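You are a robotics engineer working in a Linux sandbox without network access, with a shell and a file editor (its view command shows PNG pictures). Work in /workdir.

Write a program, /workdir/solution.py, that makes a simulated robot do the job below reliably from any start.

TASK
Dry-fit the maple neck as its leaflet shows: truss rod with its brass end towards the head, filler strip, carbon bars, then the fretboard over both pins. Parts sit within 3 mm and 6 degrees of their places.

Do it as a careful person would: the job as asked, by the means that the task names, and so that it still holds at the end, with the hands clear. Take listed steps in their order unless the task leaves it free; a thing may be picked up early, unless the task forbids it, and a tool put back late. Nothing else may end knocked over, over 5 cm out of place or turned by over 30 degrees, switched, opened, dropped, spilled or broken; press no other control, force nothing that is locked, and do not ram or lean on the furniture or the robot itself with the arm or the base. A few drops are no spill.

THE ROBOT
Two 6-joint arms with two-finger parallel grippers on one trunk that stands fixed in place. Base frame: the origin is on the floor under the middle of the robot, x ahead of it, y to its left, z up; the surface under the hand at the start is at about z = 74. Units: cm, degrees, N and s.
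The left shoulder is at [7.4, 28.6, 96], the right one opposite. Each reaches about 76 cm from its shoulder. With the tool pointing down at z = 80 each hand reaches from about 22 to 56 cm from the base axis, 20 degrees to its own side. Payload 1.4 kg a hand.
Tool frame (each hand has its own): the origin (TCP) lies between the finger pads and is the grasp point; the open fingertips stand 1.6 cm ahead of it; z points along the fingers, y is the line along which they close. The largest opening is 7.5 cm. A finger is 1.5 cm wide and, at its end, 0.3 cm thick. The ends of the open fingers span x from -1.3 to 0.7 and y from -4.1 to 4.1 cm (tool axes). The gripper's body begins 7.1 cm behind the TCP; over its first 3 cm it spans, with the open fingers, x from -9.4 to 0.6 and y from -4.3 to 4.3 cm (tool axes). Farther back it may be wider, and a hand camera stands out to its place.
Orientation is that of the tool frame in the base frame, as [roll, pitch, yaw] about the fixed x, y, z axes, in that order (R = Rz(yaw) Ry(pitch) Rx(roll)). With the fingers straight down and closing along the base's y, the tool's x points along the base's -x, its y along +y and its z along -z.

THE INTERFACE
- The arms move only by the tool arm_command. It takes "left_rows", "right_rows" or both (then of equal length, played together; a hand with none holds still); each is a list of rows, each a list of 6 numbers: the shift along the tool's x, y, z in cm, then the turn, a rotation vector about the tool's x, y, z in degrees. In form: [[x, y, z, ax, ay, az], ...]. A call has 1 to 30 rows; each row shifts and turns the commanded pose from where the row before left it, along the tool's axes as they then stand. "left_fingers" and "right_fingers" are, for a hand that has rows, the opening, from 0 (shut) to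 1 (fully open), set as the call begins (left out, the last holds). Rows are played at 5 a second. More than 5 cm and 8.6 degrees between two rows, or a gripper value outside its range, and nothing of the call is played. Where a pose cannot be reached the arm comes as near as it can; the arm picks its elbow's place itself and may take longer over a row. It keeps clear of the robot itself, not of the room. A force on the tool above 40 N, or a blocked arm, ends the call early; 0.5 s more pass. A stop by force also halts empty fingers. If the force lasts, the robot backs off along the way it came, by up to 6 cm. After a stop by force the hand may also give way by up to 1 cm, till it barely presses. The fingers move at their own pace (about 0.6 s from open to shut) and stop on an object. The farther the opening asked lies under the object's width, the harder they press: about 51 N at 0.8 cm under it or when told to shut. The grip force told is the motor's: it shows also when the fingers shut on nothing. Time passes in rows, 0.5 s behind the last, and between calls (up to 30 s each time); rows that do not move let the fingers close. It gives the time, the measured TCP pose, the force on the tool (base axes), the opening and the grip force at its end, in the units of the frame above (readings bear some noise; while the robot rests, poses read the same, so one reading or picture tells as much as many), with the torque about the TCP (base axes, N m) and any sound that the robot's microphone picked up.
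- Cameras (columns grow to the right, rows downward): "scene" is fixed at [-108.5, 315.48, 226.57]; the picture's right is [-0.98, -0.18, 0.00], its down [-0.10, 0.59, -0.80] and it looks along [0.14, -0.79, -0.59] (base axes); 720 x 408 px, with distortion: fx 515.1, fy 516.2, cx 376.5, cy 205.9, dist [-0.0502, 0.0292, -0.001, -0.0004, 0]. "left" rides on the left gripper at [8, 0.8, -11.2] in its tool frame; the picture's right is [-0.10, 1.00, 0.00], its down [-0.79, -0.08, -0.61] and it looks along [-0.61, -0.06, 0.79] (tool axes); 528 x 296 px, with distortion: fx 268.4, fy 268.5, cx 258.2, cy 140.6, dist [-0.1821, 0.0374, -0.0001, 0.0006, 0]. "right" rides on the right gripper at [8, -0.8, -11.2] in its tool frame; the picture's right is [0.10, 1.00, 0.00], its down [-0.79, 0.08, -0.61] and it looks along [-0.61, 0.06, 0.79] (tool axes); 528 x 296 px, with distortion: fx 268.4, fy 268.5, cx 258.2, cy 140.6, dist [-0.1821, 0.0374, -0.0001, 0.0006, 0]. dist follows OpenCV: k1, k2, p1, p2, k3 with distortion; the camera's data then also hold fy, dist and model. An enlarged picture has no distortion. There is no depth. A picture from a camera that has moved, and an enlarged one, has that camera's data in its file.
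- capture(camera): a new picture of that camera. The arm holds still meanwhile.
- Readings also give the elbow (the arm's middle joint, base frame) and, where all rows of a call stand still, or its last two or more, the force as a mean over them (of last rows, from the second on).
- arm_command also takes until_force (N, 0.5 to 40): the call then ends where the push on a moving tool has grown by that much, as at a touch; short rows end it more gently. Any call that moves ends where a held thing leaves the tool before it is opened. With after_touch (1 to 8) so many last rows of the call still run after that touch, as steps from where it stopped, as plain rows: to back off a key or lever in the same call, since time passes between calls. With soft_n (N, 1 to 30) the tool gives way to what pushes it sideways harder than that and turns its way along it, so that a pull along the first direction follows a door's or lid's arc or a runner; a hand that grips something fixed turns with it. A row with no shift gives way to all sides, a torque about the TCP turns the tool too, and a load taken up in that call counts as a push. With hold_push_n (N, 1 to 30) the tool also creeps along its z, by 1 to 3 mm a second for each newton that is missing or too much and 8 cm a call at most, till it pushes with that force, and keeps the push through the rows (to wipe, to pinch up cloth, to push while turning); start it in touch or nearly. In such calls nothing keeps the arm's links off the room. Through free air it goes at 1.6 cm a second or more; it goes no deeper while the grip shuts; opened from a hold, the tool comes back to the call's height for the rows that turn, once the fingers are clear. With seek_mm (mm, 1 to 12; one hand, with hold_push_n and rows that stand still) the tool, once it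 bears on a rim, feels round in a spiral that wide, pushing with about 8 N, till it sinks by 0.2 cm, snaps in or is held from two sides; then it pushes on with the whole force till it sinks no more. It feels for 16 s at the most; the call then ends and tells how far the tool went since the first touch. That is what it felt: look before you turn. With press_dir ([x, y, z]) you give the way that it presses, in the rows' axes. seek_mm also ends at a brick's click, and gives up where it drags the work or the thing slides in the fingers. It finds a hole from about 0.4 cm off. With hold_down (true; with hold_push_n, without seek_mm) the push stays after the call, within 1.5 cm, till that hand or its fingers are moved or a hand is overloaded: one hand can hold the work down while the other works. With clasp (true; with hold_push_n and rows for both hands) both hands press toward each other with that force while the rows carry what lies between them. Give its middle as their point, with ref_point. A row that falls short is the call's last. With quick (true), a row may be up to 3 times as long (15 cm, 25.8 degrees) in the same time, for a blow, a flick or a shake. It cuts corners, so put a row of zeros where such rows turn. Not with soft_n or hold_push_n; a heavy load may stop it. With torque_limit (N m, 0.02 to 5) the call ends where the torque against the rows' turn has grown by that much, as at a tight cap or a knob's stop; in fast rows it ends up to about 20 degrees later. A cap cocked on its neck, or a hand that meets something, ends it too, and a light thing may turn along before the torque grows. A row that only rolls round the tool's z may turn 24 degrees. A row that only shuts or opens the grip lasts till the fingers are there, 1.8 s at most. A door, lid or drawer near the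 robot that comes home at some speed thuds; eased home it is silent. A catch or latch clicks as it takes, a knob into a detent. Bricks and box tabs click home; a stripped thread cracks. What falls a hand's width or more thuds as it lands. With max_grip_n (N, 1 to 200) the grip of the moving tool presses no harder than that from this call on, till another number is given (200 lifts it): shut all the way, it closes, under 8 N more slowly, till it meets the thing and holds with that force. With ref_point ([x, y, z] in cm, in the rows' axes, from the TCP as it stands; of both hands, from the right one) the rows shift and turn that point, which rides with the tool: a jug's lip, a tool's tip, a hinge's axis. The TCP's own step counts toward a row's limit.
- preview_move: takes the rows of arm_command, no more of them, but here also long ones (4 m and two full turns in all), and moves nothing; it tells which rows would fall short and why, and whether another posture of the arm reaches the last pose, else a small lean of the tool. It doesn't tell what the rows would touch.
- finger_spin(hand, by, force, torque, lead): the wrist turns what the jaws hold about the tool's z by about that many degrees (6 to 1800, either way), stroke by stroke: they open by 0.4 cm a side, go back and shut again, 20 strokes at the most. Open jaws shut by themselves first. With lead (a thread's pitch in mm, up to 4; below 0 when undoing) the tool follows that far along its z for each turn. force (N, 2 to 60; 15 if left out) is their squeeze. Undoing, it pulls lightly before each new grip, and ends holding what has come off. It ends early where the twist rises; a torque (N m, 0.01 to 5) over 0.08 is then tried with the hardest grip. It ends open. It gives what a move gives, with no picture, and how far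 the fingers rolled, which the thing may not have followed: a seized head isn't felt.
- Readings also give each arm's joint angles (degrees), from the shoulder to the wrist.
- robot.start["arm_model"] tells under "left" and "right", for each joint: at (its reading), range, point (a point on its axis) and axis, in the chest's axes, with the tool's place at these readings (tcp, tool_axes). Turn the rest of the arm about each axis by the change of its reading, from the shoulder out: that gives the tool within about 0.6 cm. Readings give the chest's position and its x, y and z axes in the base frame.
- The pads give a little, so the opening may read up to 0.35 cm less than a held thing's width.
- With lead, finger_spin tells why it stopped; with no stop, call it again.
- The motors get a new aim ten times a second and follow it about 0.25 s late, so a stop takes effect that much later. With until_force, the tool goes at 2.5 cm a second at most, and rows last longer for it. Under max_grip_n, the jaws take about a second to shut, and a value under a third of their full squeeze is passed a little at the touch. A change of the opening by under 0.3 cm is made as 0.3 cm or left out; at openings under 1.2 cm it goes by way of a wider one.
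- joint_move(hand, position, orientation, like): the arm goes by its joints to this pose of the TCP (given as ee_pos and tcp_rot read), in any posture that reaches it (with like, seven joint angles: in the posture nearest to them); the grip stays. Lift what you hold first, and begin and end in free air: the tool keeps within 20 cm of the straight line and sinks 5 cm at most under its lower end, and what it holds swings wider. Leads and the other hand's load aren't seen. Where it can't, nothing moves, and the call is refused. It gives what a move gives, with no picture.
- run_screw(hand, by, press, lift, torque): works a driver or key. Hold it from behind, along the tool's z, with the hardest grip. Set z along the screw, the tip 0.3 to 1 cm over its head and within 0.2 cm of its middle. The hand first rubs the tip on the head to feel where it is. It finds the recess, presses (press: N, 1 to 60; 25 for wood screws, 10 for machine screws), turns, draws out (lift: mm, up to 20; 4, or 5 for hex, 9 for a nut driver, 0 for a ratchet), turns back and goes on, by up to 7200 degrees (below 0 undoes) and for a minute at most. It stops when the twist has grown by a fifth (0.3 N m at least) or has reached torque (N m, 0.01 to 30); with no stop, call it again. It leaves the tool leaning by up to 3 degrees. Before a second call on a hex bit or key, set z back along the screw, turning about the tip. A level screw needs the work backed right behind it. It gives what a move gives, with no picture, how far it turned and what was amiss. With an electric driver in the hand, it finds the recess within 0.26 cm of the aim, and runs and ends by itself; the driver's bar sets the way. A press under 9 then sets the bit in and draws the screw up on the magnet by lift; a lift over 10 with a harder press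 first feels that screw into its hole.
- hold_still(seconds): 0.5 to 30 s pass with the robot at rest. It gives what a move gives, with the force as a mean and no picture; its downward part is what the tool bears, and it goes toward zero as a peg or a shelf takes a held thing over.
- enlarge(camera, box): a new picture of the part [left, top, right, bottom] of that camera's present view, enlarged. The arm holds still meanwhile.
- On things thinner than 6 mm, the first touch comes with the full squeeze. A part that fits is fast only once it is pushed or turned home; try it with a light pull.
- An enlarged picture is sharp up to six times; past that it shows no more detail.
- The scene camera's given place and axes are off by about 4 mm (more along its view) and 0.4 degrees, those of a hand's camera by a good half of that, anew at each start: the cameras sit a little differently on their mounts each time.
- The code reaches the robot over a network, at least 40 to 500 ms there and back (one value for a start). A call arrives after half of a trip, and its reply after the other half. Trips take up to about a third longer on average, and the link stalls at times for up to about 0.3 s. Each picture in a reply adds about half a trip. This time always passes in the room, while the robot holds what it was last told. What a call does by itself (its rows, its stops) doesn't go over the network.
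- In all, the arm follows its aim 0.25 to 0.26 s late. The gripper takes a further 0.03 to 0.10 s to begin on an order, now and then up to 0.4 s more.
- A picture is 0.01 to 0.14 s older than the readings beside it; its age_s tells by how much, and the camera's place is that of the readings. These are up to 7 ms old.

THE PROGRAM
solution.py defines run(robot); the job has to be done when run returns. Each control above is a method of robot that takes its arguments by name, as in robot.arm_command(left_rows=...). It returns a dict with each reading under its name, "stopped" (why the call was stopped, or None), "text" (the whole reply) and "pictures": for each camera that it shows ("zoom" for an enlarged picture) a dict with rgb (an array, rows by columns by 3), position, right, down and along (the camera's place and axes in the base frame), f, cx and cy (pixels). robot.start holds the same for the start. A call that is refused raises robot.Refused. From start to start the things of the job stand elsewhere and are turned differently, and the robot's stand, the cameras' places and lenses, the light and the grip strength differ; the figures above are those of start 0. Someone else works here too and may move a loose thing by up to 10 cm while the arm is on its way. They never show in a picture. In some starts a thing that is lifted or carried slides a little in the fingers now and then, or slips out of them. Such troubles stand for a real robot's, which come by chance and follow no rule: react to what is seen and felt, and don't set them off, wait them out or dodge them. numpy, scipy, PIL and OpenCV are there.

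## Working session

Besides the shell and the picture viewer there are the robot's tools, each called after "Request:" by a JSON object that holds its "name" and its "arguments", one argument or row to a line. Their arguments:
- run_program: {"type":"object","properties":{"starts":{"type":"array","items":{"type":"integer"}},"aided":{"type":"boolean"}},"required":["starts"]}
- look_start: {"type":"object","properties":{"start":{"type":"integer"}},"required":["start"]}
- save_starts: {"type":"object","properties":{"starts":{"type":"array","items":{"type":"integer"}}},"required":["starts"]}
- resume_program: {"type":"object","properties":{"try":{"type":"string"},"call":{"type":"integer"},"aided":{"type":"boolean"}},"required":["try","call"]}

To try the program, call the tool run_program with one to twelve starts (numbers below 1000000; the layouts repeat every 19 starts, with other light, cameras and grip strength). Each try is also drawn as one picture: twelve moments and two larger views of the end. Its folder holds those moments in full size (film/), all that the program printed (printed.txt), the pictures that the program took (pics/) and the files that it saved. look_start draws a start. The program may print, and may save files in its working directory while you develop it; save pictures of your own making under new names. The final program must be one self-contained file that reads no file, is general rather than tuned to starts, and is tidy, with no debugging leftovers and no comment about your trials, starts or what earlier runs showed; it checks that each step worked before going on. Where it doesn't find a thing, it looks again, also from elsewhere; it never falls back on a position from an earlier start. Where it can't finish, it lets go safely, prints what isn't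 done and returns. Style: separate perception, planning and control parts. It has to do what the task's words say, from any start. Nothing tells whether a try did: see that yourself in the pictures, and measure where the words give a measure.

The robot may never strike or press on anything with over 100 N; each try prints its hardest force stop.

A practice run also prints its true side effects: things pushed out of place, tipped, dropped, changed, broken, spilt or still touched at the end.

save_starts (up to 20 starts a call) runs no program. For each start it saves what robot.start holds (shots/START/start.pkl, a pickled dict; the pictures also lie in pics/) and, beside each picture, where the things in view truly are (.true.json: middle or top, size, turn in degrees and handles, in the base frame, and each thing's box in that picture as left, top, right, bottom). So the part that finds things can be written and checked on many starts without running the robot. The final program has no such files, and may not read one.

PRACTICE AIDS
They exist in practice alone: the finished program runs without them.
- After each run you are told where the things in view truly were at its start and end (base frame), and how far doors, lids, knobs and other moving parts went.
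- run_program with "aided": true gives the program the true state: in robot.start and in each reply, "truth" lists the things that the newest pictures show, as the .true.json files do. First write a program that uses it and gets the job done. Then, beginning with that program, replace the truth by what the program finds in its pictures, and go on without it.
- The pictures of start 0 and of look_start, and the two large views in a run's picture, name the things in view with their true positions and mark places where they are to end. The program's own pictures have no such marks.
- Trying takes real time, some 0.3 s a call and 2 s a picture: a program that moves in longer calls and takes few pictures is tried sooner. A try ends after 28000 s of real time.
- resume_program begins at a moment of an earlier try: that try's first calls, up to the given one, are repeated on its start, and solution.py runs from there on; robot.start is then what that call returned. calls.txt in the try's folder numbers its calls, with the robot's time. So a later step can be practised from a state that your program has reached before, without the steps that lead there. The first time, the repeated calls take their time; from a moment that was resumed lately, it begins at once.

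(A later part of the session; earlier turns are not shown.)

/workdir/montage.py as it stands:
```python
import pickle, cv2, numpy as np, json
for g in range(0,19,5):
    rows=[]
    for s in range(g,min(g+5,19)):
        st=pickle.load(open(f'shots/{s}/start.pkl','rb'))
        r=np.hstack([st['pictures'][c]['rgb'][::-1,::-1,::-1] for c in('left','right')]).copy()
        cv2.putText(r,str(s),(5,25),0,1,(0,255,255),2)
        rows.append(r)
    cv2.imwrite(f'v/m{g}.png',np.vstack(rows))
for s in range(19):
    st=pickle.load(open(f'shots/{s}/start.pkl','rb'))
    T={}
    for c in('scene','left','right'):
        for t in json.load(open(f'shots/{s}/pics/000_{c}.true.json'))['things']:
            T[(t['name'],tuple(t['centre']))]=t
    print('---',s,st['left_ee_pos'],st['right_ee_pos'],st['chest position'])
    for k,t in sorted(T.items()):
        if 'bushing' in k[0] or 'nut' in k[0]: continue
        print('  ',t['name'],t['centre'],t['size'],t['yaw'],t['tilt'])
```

View /workdir/v/m0.png

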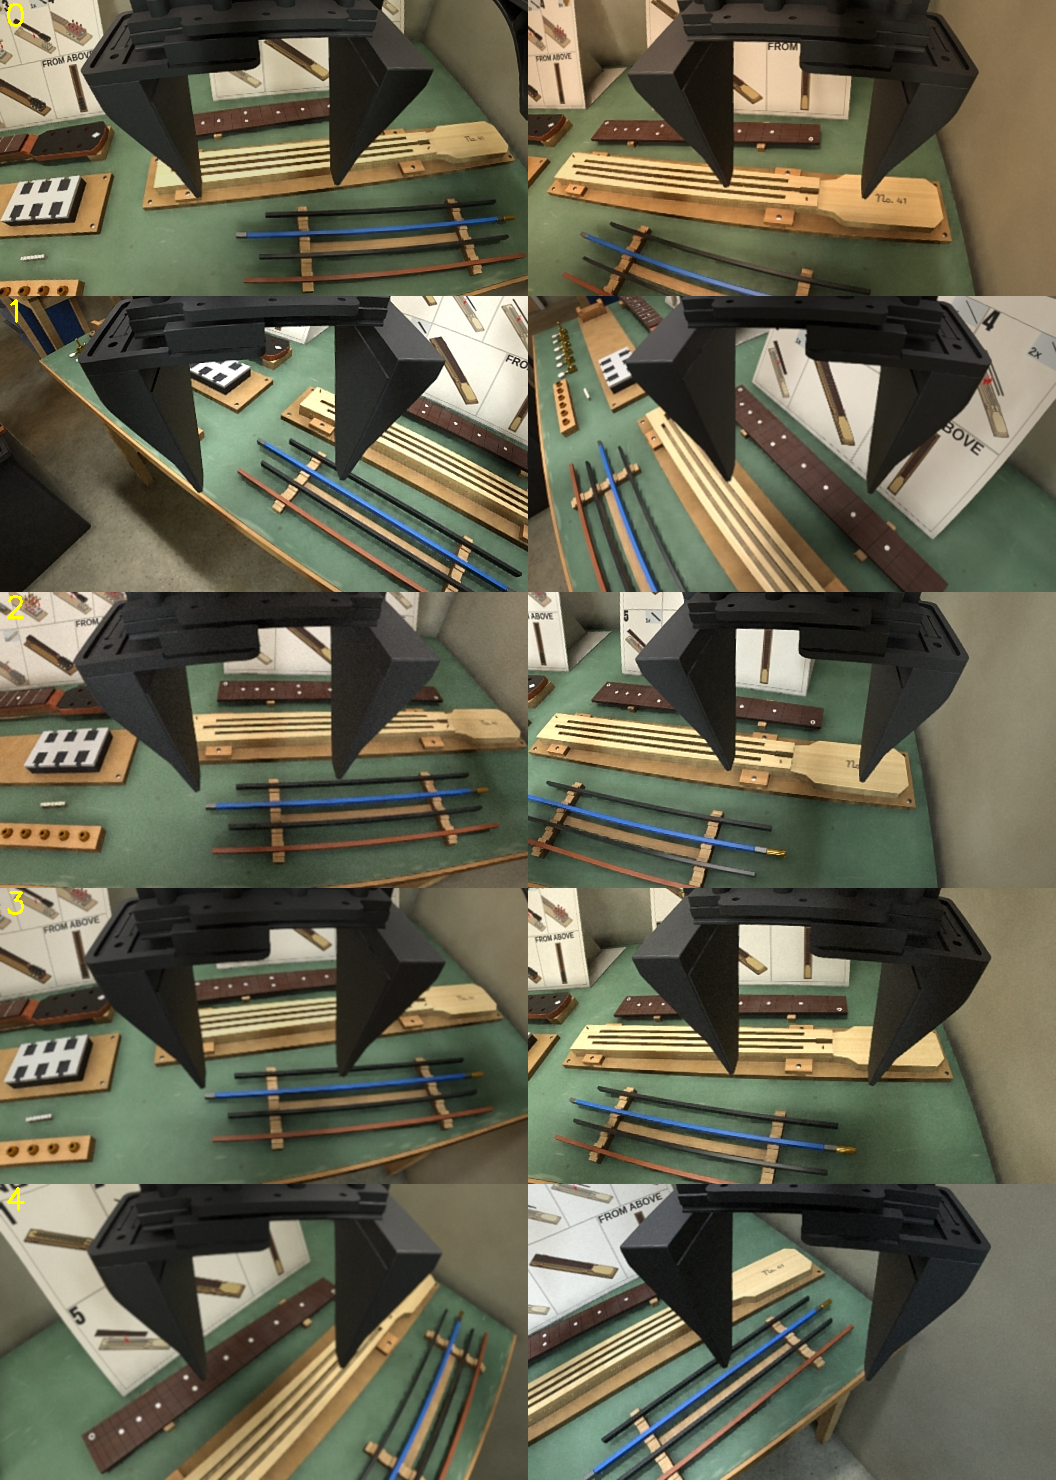

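View /workdir/v/m5.png

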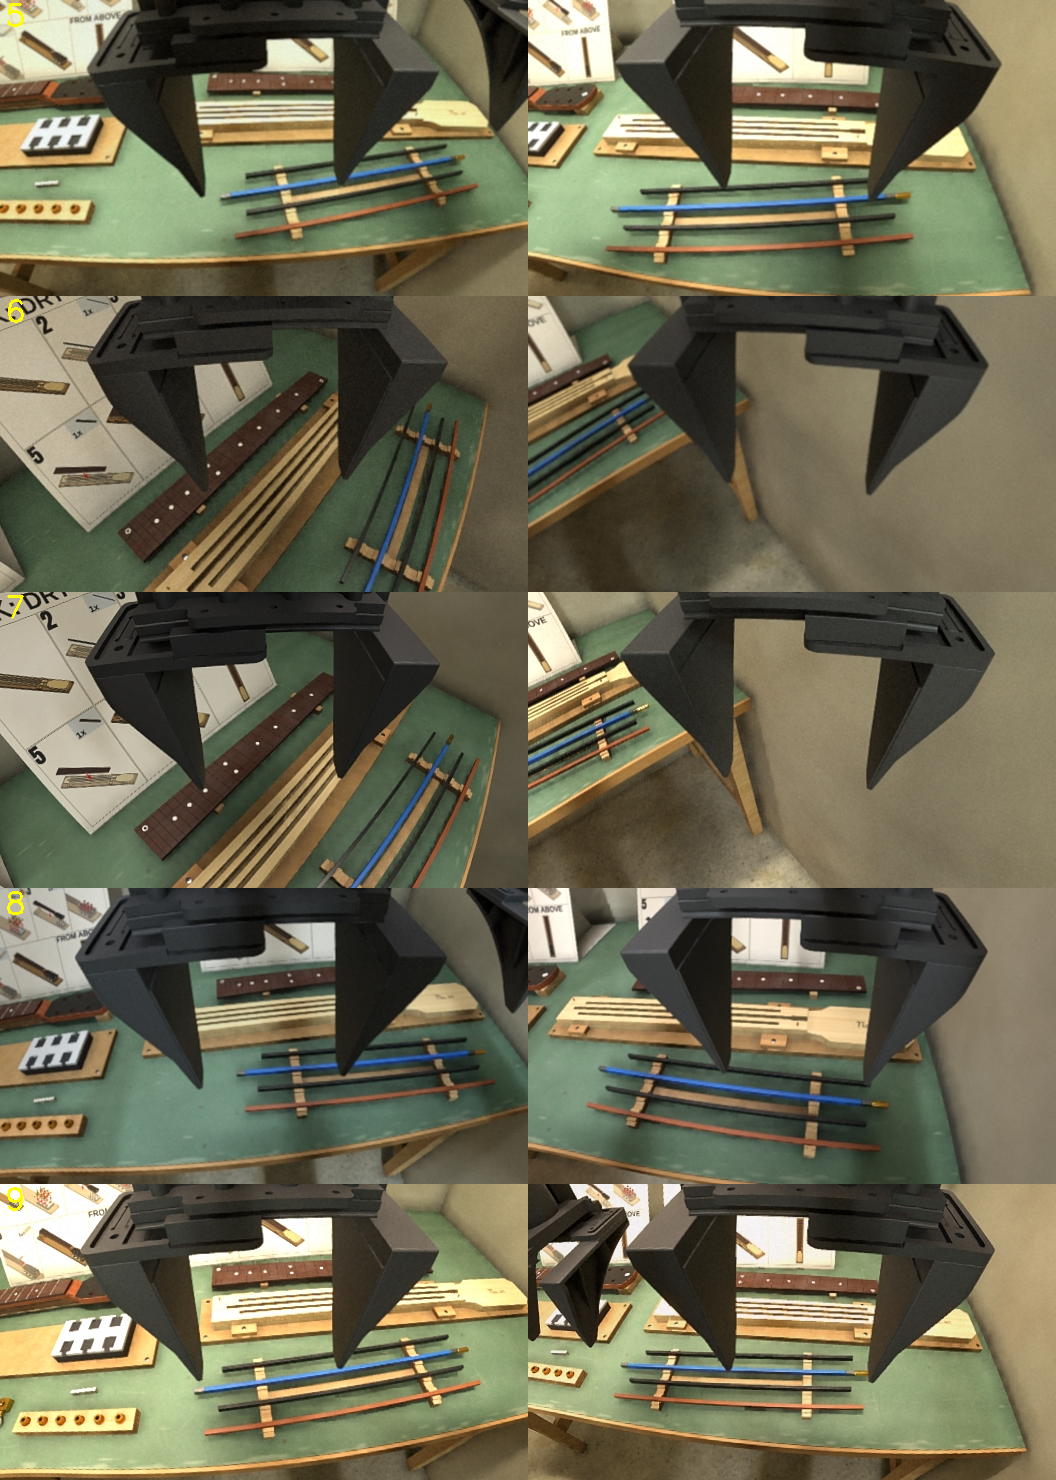

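View /workdir/v/m10.png

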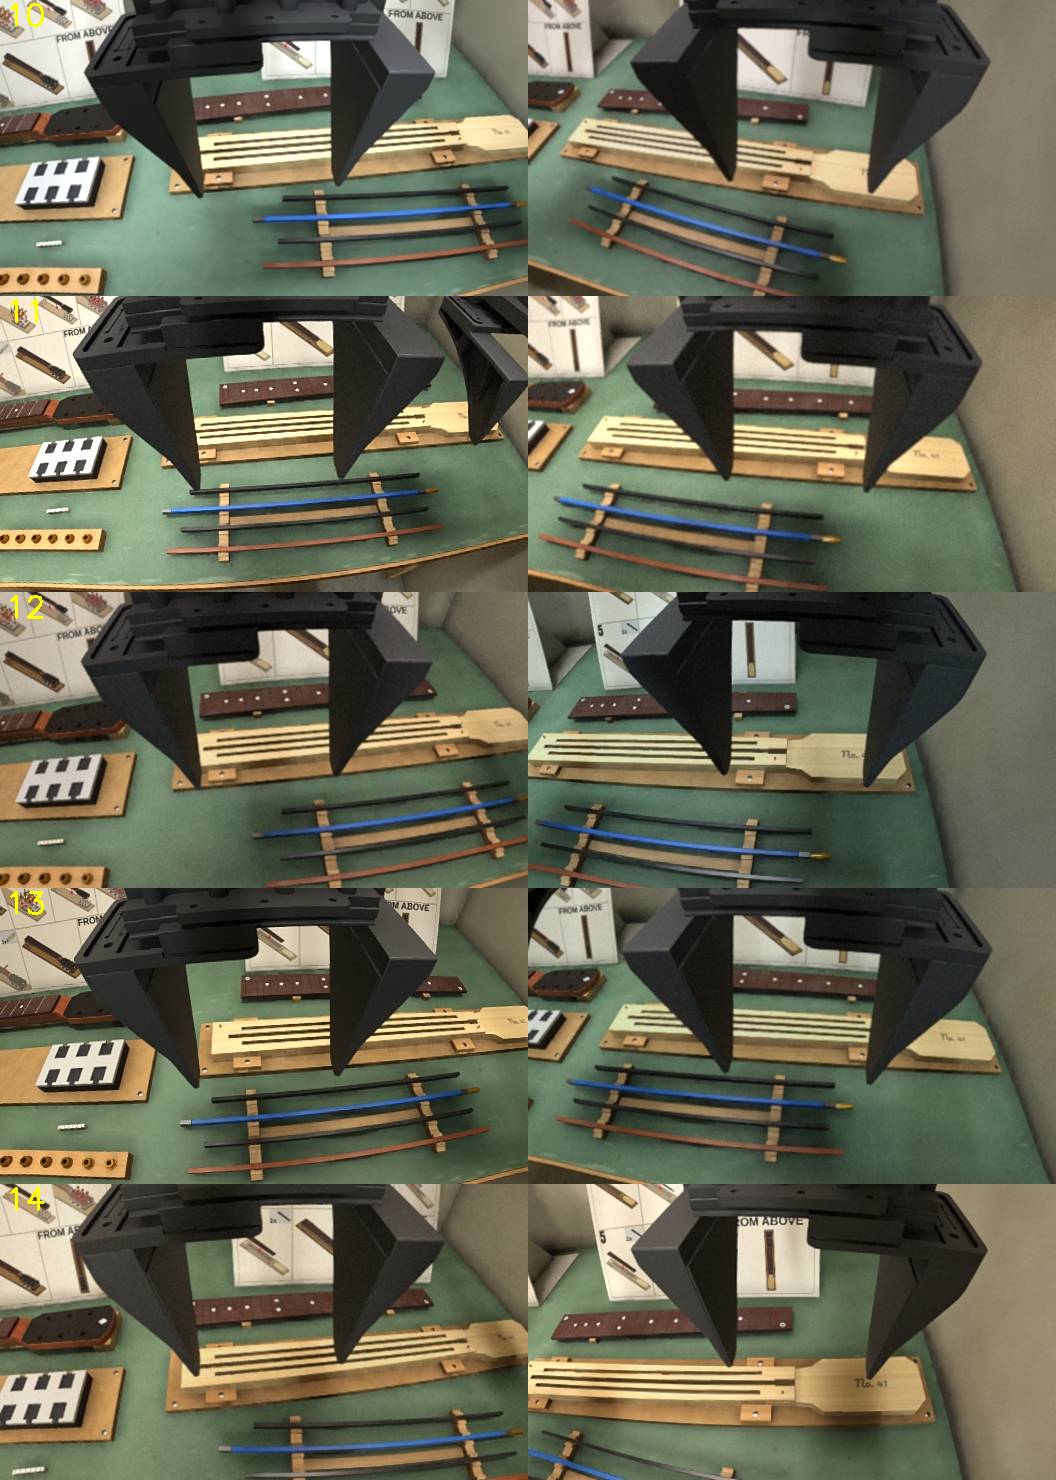

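View /workdir/v/m15.png

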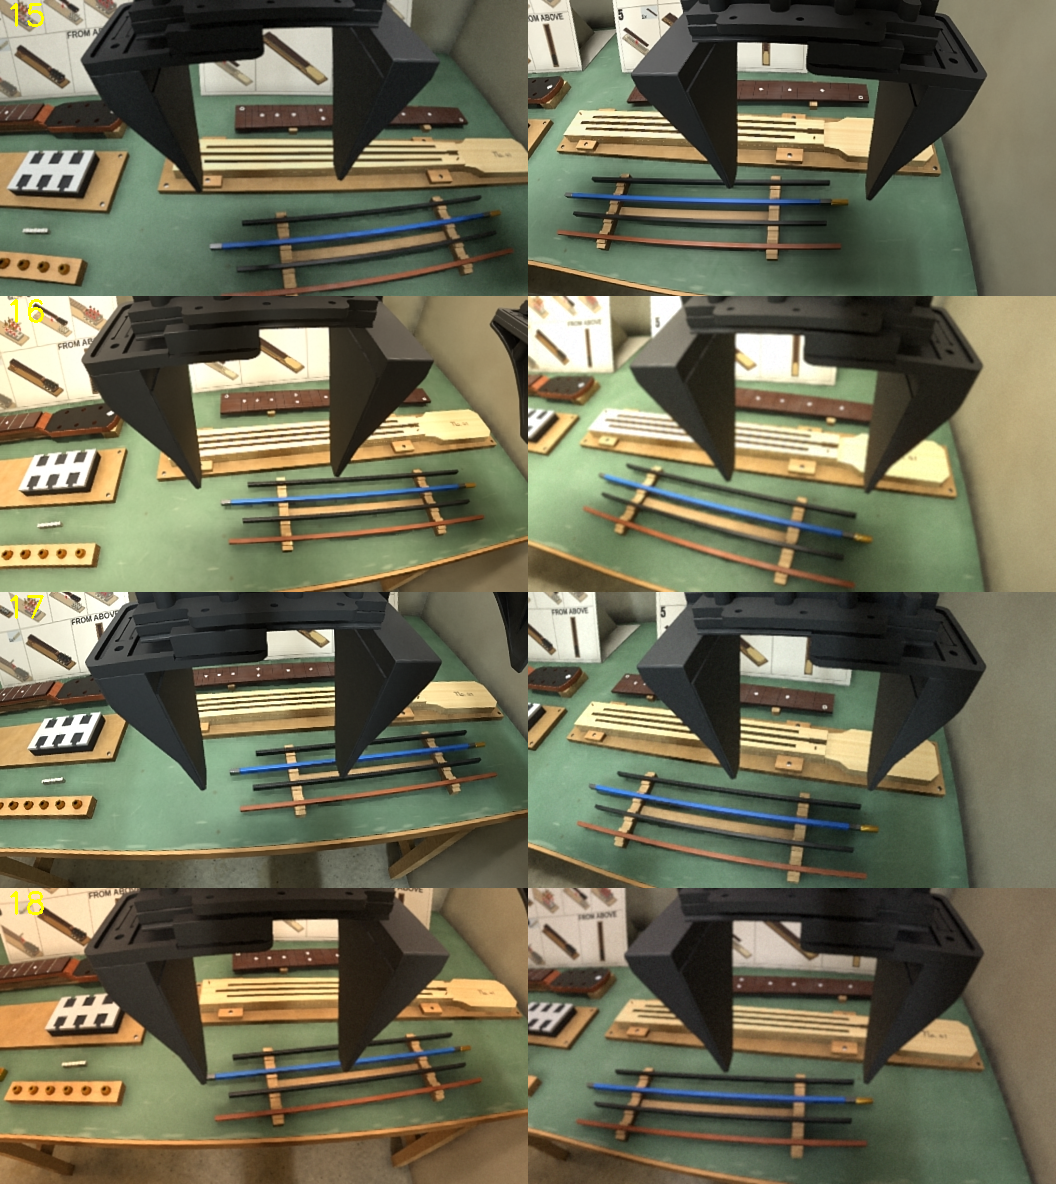

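```bash
cd /workdir; cat > solution.py <<'E'
import numpy as np, os, sys, pickle, time
from scipy.spatial.transform import Rotation as Rot

def pose(r, h):
    return np.array(r[h+'_ee_pos']), Rot.from_euler('xyz', r[h+'_tcp_rot'], degrees=True).as_matrix()

def rows_between(p0,R0,p1,R1,step=3,turn=7):
    rv=Rot.from_matrix(R0.T@R1).as_rotvec()
    n=max(1,int(np.ceil(max(np.linalg.norm(p1-p0)/step,np.degrees(np.linalg.norm(rv))/turn))))
    rows=[];R=R0
    for i in range(n):
        rows.append(list(R.T@(p1-p0)/n)+list(np.degrees(rv)/n)); R=R@Rot.from_rotvec(rv/n).as_matrix()
    return [[float(x) for x in r] for r in rows]
def down(yaw,pitch=0):
    return Rot.from_euler('z',yaw,degrees=True).as_matrix()@Rot.from_euler('y',pitch,degrees=True).as_matrix()@np.diag([-1.,1,-1])
def run(robot):
    print(os.getcwd(), sys.version, os.path.exists('/workdir/montage.py'), dir(robot))
    r=robot.start
    print(r.get('truth'))
    cmd={h:pose(r,h) for h in('left','right')}
    def go(h,p,R,**k):
        rows=rows_between(*cmd[h],np.array(p,float),R)
        t=time.time()
        r=robot.arm_command(**{h+'_rows':rows},**k)
        cmd[h]=(np.array(p,float),R)
        q,Q=pose(r,h)
        print('go',h,p,'err',(q-p).round(2),np.degrees(Rot.from_matrix(Q@R.T).as_rotvec()).round(2),r['stopped'],list(r['pictures']),r['clock'],round(time.time()-t,1))
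        return r
    r=go('right',[38,-10,100],down(0,-35))
    print(r['text']); print({k:v for k,v in r.items() if k not in('pictures','text')})
    z=robot.enlarge(camera='right',box=[130,40,400,240]); print(z['text']); print({k:(v if k!='rgb' else v.shape) for k,v in z['pictures']['zoom'].items()})
    r=go('right',[38,-10,100],down(0,-60))
    z=robot.enlarge(camera='right',box=[0,0,528,296]); print({k:(v if k!='rgb' else v.shape) for k,v in z['pictures']['zoom'].items()})
    z=robot.enlarge(camera='right',box=[130,0,400,150])
    r=go('right',[45,-10,100],down(0,0))
    r=go('right',[45,-10,100],down(0,20))
    z=robot.enlarge(camera='right',box=[0,0,528,296])
    r=go('right',[46,-25,88],down(0,20))
    z=robot.enlarge(camera='right',box=[130,0,400,150])
    r=go('right',[46,-25,88],down(90,0))
    z=robot.enlarge(camera='right',box=[130,0,400,150])
    r=go('right',[46,-15,84],down(90,0))
    z=robot.enlarge(camera='right',box=[130,0,400,150])
    r=go('right',[46,-15,95],down(90,0))
    r=go('right',[36,-30,95],down(90,0))
    r=go('left',[46,18,95],down(-90,0))
    r=go('left',[46,18,84],down(-90,0))
    z=robot.enlarge(camera='left',box=[130,0,400,150])
    r=go('left',[46,18,84],down(-90,0),left_fingers=0.1)
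    print(r['text'])
    print(robot.hold_still(seconds=1)['text'])
E
```

```text
(no output)
```

Request:
{"name": "run_program", "arguments": {
  "starts": [0],
  "aided": true
}}

```text
start 0: the program ran to its end; ended at 25 s after 21 calls; force stops 0; side effects: none; picture: runs/003_start0/film.png
truly, at the start (base frame, cm): truss rod middle [30.7, -10.5, 75.7], turned -96.0 degrees; mahogany filler strip middle [24.7, -9.8, 75.5], turned -96.0 degrees; carbon bar middle [27.7, -10.3, 75.7], turned -96.0 degrees; carbon bar middle [33.6, -11.7, 75.7], turned -96.0 degrees; slotted fretboard middle [56.1, 0.8, 75.5], turned -87.0 degrees; strip rest middle [29.2, -10.0, 74.7], turned -96.0 degrees; tuner bushing middle [26.5, 35.5, 75.6], turned -5.0 degrees; fretboard rest middle [56.1, 0.8, 74.6], turned -87.0 degrees; tuner bushing middle [26.5, 38.7, 75.6], turned -22.0 degrees; tuner bushing middle [26.5, 41.9, 75.6], turned -39.0 degrees; bushing block middle [26.5, 43.5, 74.8], turned -90.0 degrees; slotted bone nut middle [31.8, 43.5, 74.5], turned -86.0 degrees
truly, at the end (base frame, cm): truss rod middle [30.7, -10.5, 75.7], turned -96.0 degrees; mahogany filler strip middle [24.7, -9.8, 75.5], turned -96.0 degrees; carbon bar middle [27.7, -10.3, 75.7], turned -96.0 degrees; carbon bar middle [33.6, -11.7, 75.7], turned -96.0 degrees; slotted fretboard middle [56.1, 0.8, 75.5], turned -87.0 degrees; fretboard rest middle [56.1, 0.8, 74.6], turned -87.0 degrees; strip rest middle [29.2, -10.0, 74.7], turned -96.0 degrees; tuner bushing middle [26.5, 35.5, 75.6], turned -5.0 degrees; tuner bushing middle [26.5, 38.7, 75.6], turned -22.0 degrees; slotted bone nut middle [31.8, 43.5, 74.5], turned -86.0 degrees; tuner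 bushing middle [26.5, 41.9, 75.6], turned -39.0 degrees; bushing block middle [26.5, 43.5, 74.8], turned -90.0 degrees; tuner bushing middle [26.5, 45.1, 75.6], turned -56.0 degrees; neck leaflet middle [72.6, -6.2, 87.3], turned -90.0 degrees
2, 0.0597, 0.1179]), 'f': 209.8, 'cx': 258.4, 'cy': 140.3, 'age_s': 0.031, 'rgb': (296, 528, 3)}
go right [45, -10, 100] err [-1.13  0.05  0.63] [  0.36 -10.5   -0.36] None [] 6.0 2.4
go right [45, -10, 100] err [-1.27 -0.01  0.39] [  0.1  -30.1   -0.41] None [] 6.8 2.0
go right [46, -25, 88] err [ 4.59 -0.03  2.4 ] [ -0.33 -29.7   -0.07] None [] 9.0 2.5
go right [46, -25, 88] err [ 4.47 -0.24  1.41] [ -0.54 -28.2   -0.49] None [] 12.6 3.8
go right [46, -15, 84] err [ 6.35 -0.1   2.68] [  0.67 -29.2    0.56] None [] 14.2 1.8
go right [46, -15, 95] err [ 0.86 -0.05  0.08] [ -0.05 -28.     0.64] None [] 15.8 1.7
go right [36, -30, 95] err [ 2.48  0.07 -4.01] [ -0.34 -28.6   -0.12] None [] 17.8 2.4
go left [46, 18, 95] err [-0.08 -0.2   0.24] [-0.5 -0.4  0.2] None [] 21.0 4.5
go left [46, 18, 84] err [ 0.11 -0.3   0.6 ] [-0.5 -0.4  0.2] None [] 22.4 1.7
go left [46, 18, 84] err [-0.06 -0.23  0.42] [-0.3 -0.1 -0.1] None [] 23.8 1.3
clock: 23.8
left_ee_pos: [45.94, 17.77, 84.42]
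left_tcp_rot: [179.9, 0.3, 89.9]
left_ft_force: [-0.1, -0.1, 1.0]
left_mean force: [0.21, -0.36, 1.19]
left_torque: [0.01, 0.07, 0.0]
left_finger_gap: 0.67
left_finger_force: 0.0
left_joint angles: [22.5, 40.4, 0.0, 81.0, 58.4, 89.8, -67.5]
left_elbow: [23.71, 22.69, 116.11]
right_ee_pos: [38.44, -29.96, 90.95]
right_tcp_rot: [-151.5, -0.4, -90.3]
right_ft_force: [2.8, 1.0, 1.4]
right_mean force: [2.89, 1.43, 0.49]
right_torque: [0.0, 0.02, -0.08]
right_finger_gap: 7.5
right_finger_force: 0.0
right_joint angles: [10.5, -8.0, 0.0, 135.3, 24.7, 95.5, -80.6]
right_elbow: [4.39, -30.28, 122.08]
left joints allow a turn about the tool's z of: [50.0, -190.0]
chest position: [-0.01, -0.02, 96.01]
chest axes: [[1.0, 0.0, 0.0], [0.0, 1.0, 0.0], [0.0, 0.0, 1.0]]
clock: 25.4
left_ee_pos: [45.93, 17.77, 84.41]
left_tcp_rot: [179.9, 0.3, 89.9]
left_ft_force: [-0.4, 0.1, 0.6]
left_mean force: [-0.38, -0.02, 1.01]
left_torque: [0.0, 0.04, 0.0]
left_finger_gap: 0.67
left_finger_force: 0.1
left_joint angles: [22.5, 40.4, 0.0, 81.0, 58.4, 89.8, -67.5]
left_elbow: [23.71, 22.69, 116.11]
right_ee_pos: [38.43, -29.97, 90.95]
right_tcp_rot: [-151.5, -0.4, -90.3]
right_ft_force: [2.7, 1.2, 0.8]
right_mean force: [2.57, 1.32, 0.36]
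right_torque: [-0.06, 0.01, -0.08]
right_finger_gap: 7.5
right_finger_force: 0.1
right_joint angles: [10.5, -8.0, 0.0, 135.3, 24.6, 95.4, -80.6]
right_elbow: [4.39, -30.28, 122.08]
chest position: [-0.01, -0.02, 96.01]
chest axes: [[1.0, 0.0, 0.0], [0.0, 1.0, 0.0], [0.0, 0.0, 1.0]]
```

```bash
cd /workdir; ls runs/003_start0 runs/003_start0/*/; cat runs/003_start0/printed.txt | cut -c1-1500; cat runs/003_start0/calls.txt
```

```text
runs/003_start0:
calls.txt
film
film.png
pics
printed.txt
solution.py

runs/003_start0/film/:
00_0s.png
01_0s.png
02_6s.png
03_6s.png
04_13s.png
05_13s.png
06_18s.png
07_18s.png
08_24s.png
09_24s.png
10_25s.png
11_25s.png

runs/003_start0/pics/:
000_left.json
000_left.png
000_right.json
000_right.png
000_scene.json
000_scene.png
002_zoom.json
002_zoom.png
004_zoom.json
004_zoom.png
005_zoom.json
005_zoom.png
009_zoom.json
009_zoom.png
011_zoom.json
011_zoom.png
014_zoom.json
014_zoom.png
016_zoom.json
016_zoom.png
022_zoom.json
022_zoom.png
/workdir/runs/003_start0 3.13.15 (main, Aug  5 2026, 12:25:43) [GCC 15.3.0] True ['Refused', '__class__', '__delattr__', '__dict__', '__dir__', '__doc__', '__eq__', '__firstlineno__', '__format__', '__ge__', '__getattr__', '__getattribute__', '__getstate__', '__gt__', '__hash__', '__init__', '__init_subclass__', '__le__', '__lt__', '__module__', '__ne__', '__new__', '__reduce__', '__reduce_ex__', '__repr__', '__setattr__', '__sizeof__', '__static_attributes__', '__str__', '__subclasshook__', '__weakref__', '_answer', '_n', 'start']
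[{'name': 'truss rod', 'centre': [30.7, -10.5, 75.7], 'size': [43.3, 0.9, 1.0], 'yaw': -96.0, 'tilt': 0, 'foot_top_z': [75.2, 76.1]}, {'name': 'mahogany filler strip', 'centre': [24.7, -9.8, 75.5], 'size': [40.6, 0.6, 0.6], 'yaw': -96.0, 'tilt': 0, 'foot_top_z': [75.2, 75.8]}, {'name': 'carbon bar', 'centre': [27.7, -10.3, 75.7], 'size': [37.0, 0.5, 1.0], 'yaw': -96.0, 'tilt': 0, 'foot_top_z': [75.2, 76.1]}, {'name': 'carbon bar', 'centre': [33.6, -11.7, 75.7], 'size': [37.0, 0.5, 1.0], 'yaw': -96.0, 'tilt': 0, 'foot_top_z': [75.2, 76.1]}, {'name': 'slotted fretboard', 'centre': [56.1, 0.8, 75.5], 'size': [46.0, 5.9, 0.6], 'yaw': -87.0, 'tilt': 0, 'foot_top_z': [75.2, 75.8]}, {'name': 'strip rest', 'centre': [29.2, -10.0, 74.7], 'size': [25.4, 12.0, 1.5], 'yaw': -96.0, 'tilt': 0, 'foot_top_z': [74.0, 75.5]}, {'name': 'tuner bushing', 'centre': [26.5, 35.5, 75.6], 'size': [1.5, 1.5, 1.5], 'yaw': -5.0, 'tilt': 0, 'foot_top_z': [74.8, 76.3]}, {'name': 'fretboard rest', 'centre': [56.1, 0.8, 74.6], 'size': [27.4, 6.6, 1.2], 'yaw': -87.0, 'tilt': 0, 'foot_top_z': [74.0, 75.2]}, {'name': 'tuner bushing', 'centre': [26.5, 38.7, 75.6], 'size': [1.5, 1.5, 1.5], 'yaw': -22.0, 'tilt': 0, 'foot_top_z': [74.8, 76.3]}, {'name': 'tuner bushing', 'centre': [26.5, 41.9, 75.6], 'size': [1.5, 1.5, 1.5], 'yaw': -39.0, 'tilt': 0, 'foot_top_z': [74.8, 76.3]}, {'name': 'bushing block', 'centre': [26.5, 43.5, 74.8], 'size': [20.0, 3.2, 1.6], 'yaw': -90.0, 'tilt': 0, 'foot_top_z': [74.0, 75.6]}, {'na
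go right [38, -10, 100] err [-0.18 -0.24  0.01] [0.16 0.8  0.21] None [] 1.8 1.8
clock: 1.8
left_ee_pos: [26.62, 5.95, 99.4]
left_tcp_rot: [-178.8, 0.2, 179.7]
left_ft_force: [0.9, 0.2, -0.4]
left_torque: [-0.01, 0.0, -0.02]
left_finger_gap: 7.5
left_finger_force: 0.0
left_joint angles: [43.5, 15.8, 0.0, 83.4, 79.9, 89.3, 43.2]
left_elbow: [12.71, 23.71, 121.41]
right_ee_pos: [37.82, -10.24, 100.01]
right_tcp_rot: [179.8, 34.2, -179.9]
right_ft_force: [-3.1, -4.0, -2.4]
right_torque: [0.01, 0.04, 0.07]
right_finger_gap: 7.5
right_finger_force: 0.1
right_joint angles: [37.0, 4.2, 0.0, 98.6, 48.5, 109.5, 31.8]
right_elbow: [9.11, -27.59, 122.31]
right joints allow a turn about the tool's z of: [80.0, -10.0]
chest position: [-0.01, -0.02, 96.01]
chest axes: [[1.0, 0.0, 0.0], [0.0, 1.0, 0.0], [0.0, 0.0, 1.0]]
{'stopped': None, 'clock': 1.8, 'left_ee_pos': [26.62, 5.95, 99.4], 'left_tcp_rot': [-178.8, 0.2, 179.7], 'left_ft_force': [0.9, 0.2, -0.4], 'left_torque': [-0.01, 0.0, -0.02], 'left_finger_gap': 7.5, 'left_finger_force': 0.0, 'left_joint angles': [43.5, 15.8, 0.0, 83.4, 79.9, 89.3, 43.2], 'left_elbow': [12.71, 23.71, 121.41], 'right_ee_pos': [37.82, -10.24, 100.01], 'right_tcp_rot': [179.8, 34.2, -179.9], 'right_ft_force': [-3.1, -4.0, -2.4], 'right_torque': [0.01, 0.04, 0.07], 'right_finger_gap': 7.5, 'right_finger_force': 0.1, 'right_joint angles': [37.0, 4.2, 0.0, 98.6, 48.5, 109.5, 31.8], 'right_elbow': [9.11, -27.59, 122.31], "right joints allow a turn about the tool's z of": [80.0, -10.0], 'chest position': [-0.01, -0.02, 96.01], 'chest axes': [[1.0, 0.0, 0.0], [0.0, 1.0, 0.0], [0.0, 0.0, 1.0]], 'truth': [{'name': 'truss rod', 'centre': [30.7, -10.5, 75.7], 'size': [43.3, 0.9, 1.0], 'yaw': -96.0, 'tilt': 0, 'foot_top_z': [75.2, 76.1]}, {'name': 'mahogany filler strip',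 'centre': [24.7, -9.8, 75.5], 'size': [40.6, 0.6, 0.6], 'yaw': -96.0, 'tilt': 0, 'foot_top_z': [75.2, 75.8]}, {'name': 'carbon bar', 'centre': [27.7, -10.3, 75.7], 'size': [37.0, 0.5, 1.0], 'yaw': -96.0, 'tilt': 0, 'foot_top_z': [75.2, 76.1]}, {'name': 'carbon bar', 'centre': [33.6, -11.7, 75.7], 'size': [37.0, 0.5, 1.0], 'yaw': -96.0, 'tilt': 0, 'foot_top_z': [75.2, 76.1]}, {'name': 'slotted fretboard', 'centre': [56.1, 0.8, 75.5], 'size': [46.0, 5.9, 0.6], 'yaw': -87.0, 'tilt': 0, 'foot_top_z': [75.2, 
1.36 times; it has an f, cx and cy of its own
{'position': array([ 24.96, -11.16, 104.86]), 'right': array([-0.0851,  0.995 , -0.0513]), 'down': array([0.308 , 0.0752, 0.9484]), 'along': array([ 0.9476,  0.0649, -0.3129]), 'f': 365.8, 'cx': 253.0, 'cy': 148.9, 'age_s': 0.014, 'rgb': (296, 528, 3)}
go right [38, -10, 100] err [ 0.09  0.13 -0.17] [0.2  0.8  0.05] None [] 3.4 1.5
{'position': array([ 24.44, -10.73,  98.77]), 'right': array([-0.0504,  0.9955, -0.0805]), 'down': array([-0.1221,  0.0739,  0.9898]), 'along': array([0.9912, 0.0597, 0.1179]), 'f': 209.8, 'cx': 258.4, 'cy': 140.3, 'age_s': 0.031, 'rgb': (296, 528, 3)}
go right [45, -10, 100] err [-1.13  0.05  0.63] [  0.36 -10.5   -0.36] None [] 6.0 2.4
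go right [45, -10, 100] err [-1.27 -0.01  0.39] [  0.1  -30.1   -0.41] None [] 6.8 2.0
go right [46, -25, 88] err [ 4.59 -0.03  2.4 ] [ -0.33 -29.7   -0.07] None [] 9.0 2.5
go right [46, -25, 88] err [ 4.47 -0.24  1.41] [ -0.54 -28.2   -0.49] None [] 12.6 3.8
go right [46, -15, 84] err [ 6.35 -0.1   2.68] [  0.67 -29.2    0.56] None [] 14.2 1.8
go right [46, -15, 95] err [ 0.86 -0.05  0.08] [ -0.05 -28.     0.64] None [] 15.8 1.7
go right [36, -30, 95] err [ 2.48  0.07 -4.01] [ -0.34 -28.6   -0.12] None [] 17.8 2.4
go left [46, 18, 95] err [-0.08 -0.2   0.24] [-0.5 -0.4  0.2] None [] 21.0 4.5
go left [46, 18, 84] err [ 0.11 -0.3   0.6 ] [-0.5 -0.4  0.2] None [] 22.4 1.7
go left [46, 18, 84] err [-0.06 -0.23  0.42] [-0.3 -0.1 -0.1] None [] 23.8 1.3
clock: 23.8
left_ee_pos: [45.94, 17.77, 84.42]
left_tcp_rot: [179.9, 0.3, 89.9]
left_ft_force: [-0.1, -0.1, 1.0]
left_mean force: [0.21, -0.36, 1.19]
left_torque: [0.01, 0.07, 0.0]
left_finger_gap: 0.67
left_finger_force: 0.0
left_joint angles: [22.5, 40.4, 0.0, 81.0, 58.4, 89.8, -67.5]
left_elbow: [23.71, 22.69, 116.11]
right_ee_pos: [38.44, -29.96, 90.95]
right_tcp_rot: [-151.5, -0.4, -90.3]
right_ft_force: [2.8, 1.0, 1.4]
right_mean force: [2.89, 1.43, 0.49]
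right_torque: [0.0, 0.02, -0.08]
right_finger_gap: 7.5
right_finger_force: 0.0
right_joint angles: [10.5, -8.0, 0.0, 135.3, 24.7, 95.5, -80.6]
right_elbow: [4.39, -30.28, 122.08]
left joints allow a turn about the tool's z of: [50.0, -190.0]
chest position: [-0.01, -0.02, 96.01]
chest axes: [[1.0, 0.0, 0.0], [0.0, 1.0, 0.0], [0.0, 0.0, 1.0]]
clock: 25.4
left_ee_pos: [45.93, 17.77, 84.41]
left_tcp_rot: [179.9, 0.3, 89.9]
left_ft_force: [-0.4, 0.1, 0.6]
left_mean force: [-0.38, -0.02, 1.01]
left_torque: [0.0, 0.04, 0.0]
left_finger_gap: 0.67
left_finger_force: 0.1
left_joint angles: [22.5, 40.4, 0.0, 81.0, 58.4, 89.8, -67.5]
left_elbow: [23.71, 22.69, 116.11]
right_ee_pos: [38.43, -29.97, 90.95]
right_tcp_rot: [-151.5, -0.4, -90.3]
right_ft_force: [2.7, 1.2, 0.8]
right_mean force: [2.57, 1.32, 0.36]
right_torque: [-0.06, 0.01, -0.08]
right_finger_gap: 7.5
right_finger_force: 0.1
right_joint angles: [10.5, -8.0, 0.0, 135.3, 24.6, 95.4, -80.6]
right_elbow: [4.39, -30.28, 122.08]
chest position: [-0.01, -0.02, 96.01]
chest axes: [[1.0, 0.0, 0.0], [0.0, 1.0, 0.0], [0.0, 0.0, 1.0]]
1 1.8 s arm_command
2 1.9 s enlarge
3 3.4 s arm_command
4 3.5 s enlarge
5 3.7 s enlarge
6 6.0 s arm_command
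7 6.8 s arm_command
8 6.9 s enlarge
9 9.0 s arm_command
10 9.1 s enlarge
11 12.6 s arm_command
12 12.7 s enlarge
13 14.2 s arm_command
14 14.3 s enlarge
15 15.8 s arm_command
16 17.8 s arm_command
17 21.0 s arm_command
18 22.4 s arm_command
19 22.5 s enlarge
20 23.8 s arm_command
21 25.4 s hold_still
```

View /workdir/runs/003_start0/film.png

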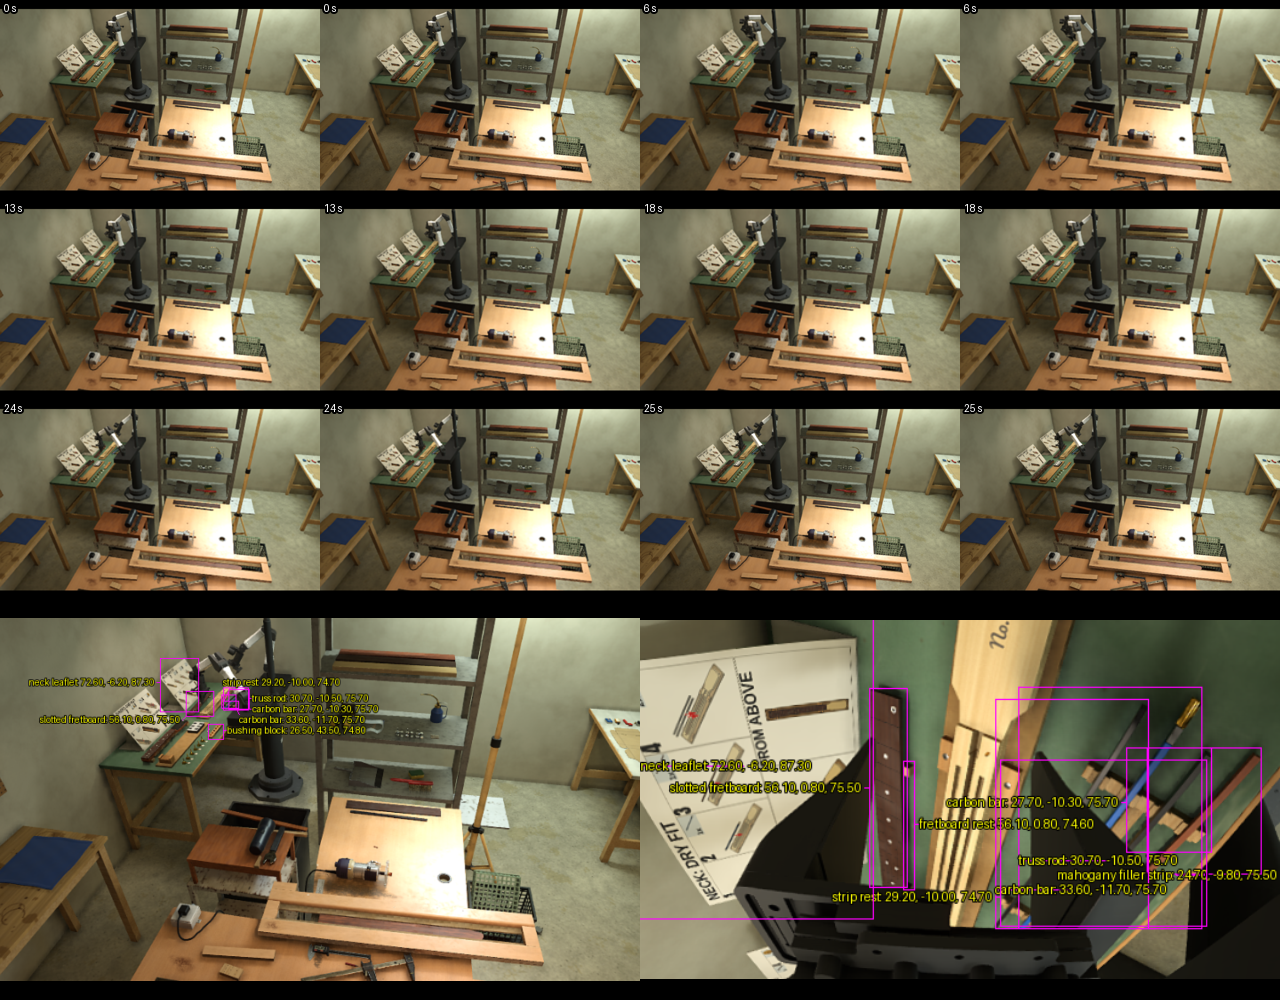

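```bash
cd /workdir; cat > mont.py <<'E'
import sys,cv2,numpy as np
out=sys.argv[1]; cols=int(sys.argv[2]); sc=float(sys.argv[3]); fs=sys.argv[4:]
ims=[]
for f in fs:
    im=cv2.imread(f)[::-1,::-1].copy()
    im=cv2.resize(im,None,fx=sc,fy=sc,interpolation=cv2.INTER_CUBIC)
    cv2.putText(im,f.split('/')[-1][:-4],(4,16),0,0.5,(0,255,255),1); ims.append(im)
H=max(i.shape[0] for i in ims);W=max(i.shape[1] for i in ims)
M=np.zeros((H*((len(ims)+cols-1)//cols),W*cols,3),np.uint8)
for k,i in enumerate(ims): M[k//cols*H:k//cols*H+i.shape[0],k%cols*W:k%cols*W+i.shape[1]]=i
cv2.imwrite(out,M)
E
python3 mont.py v/a.png 2 1.4 runs/003_start0/pics/*zoom.png; cat runs/003_start0/pics/0{02,04,05,22}_zoom.json
```

```text
{"position": [24.96, -11.16, 104.86], "right": [-0.0851, 0.995, -0.0513], "down": [0.308, 0.0752, 0.9484], "along": [0.9476, 0.0649, -0.3129], "f": 365.8, "cx": 253.0, "cy": 148.9, "age_s": 0.014}{"position": [24.44, -10.73, 98.77], "right": [-0.0504, 0.9955, -0.0805], "down": [-0.1221, 0.0739, 0.9898], "along": [0.9912, 0.0597, 0.1179], "f": 209.8, "cx": 258.4, "cy": 140.3, "age_s": 0.031}{"position": [24.44, -10.73, 98.77], "right": [-0.0504, 0.9955, -0.0805], "down": [-0.1219, 0.0739, 0.9898], "along": [0.9913, 0.0597, 0.1176], "f": 470.7, "cx": 249.5, "cy": 277.3, "age_s": 0.034}{"position": [46.79, 25.75, 95.72], "right": [0.9956, -0.0937, 0.0075], "down": [-0.0783, -0.7817, 0.6187], "along": [-0.0522, -0.6166, -0.7855], "f": 470.7, "cx": 249.5, "cy": 277.3, "age_s": 0.023}
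```

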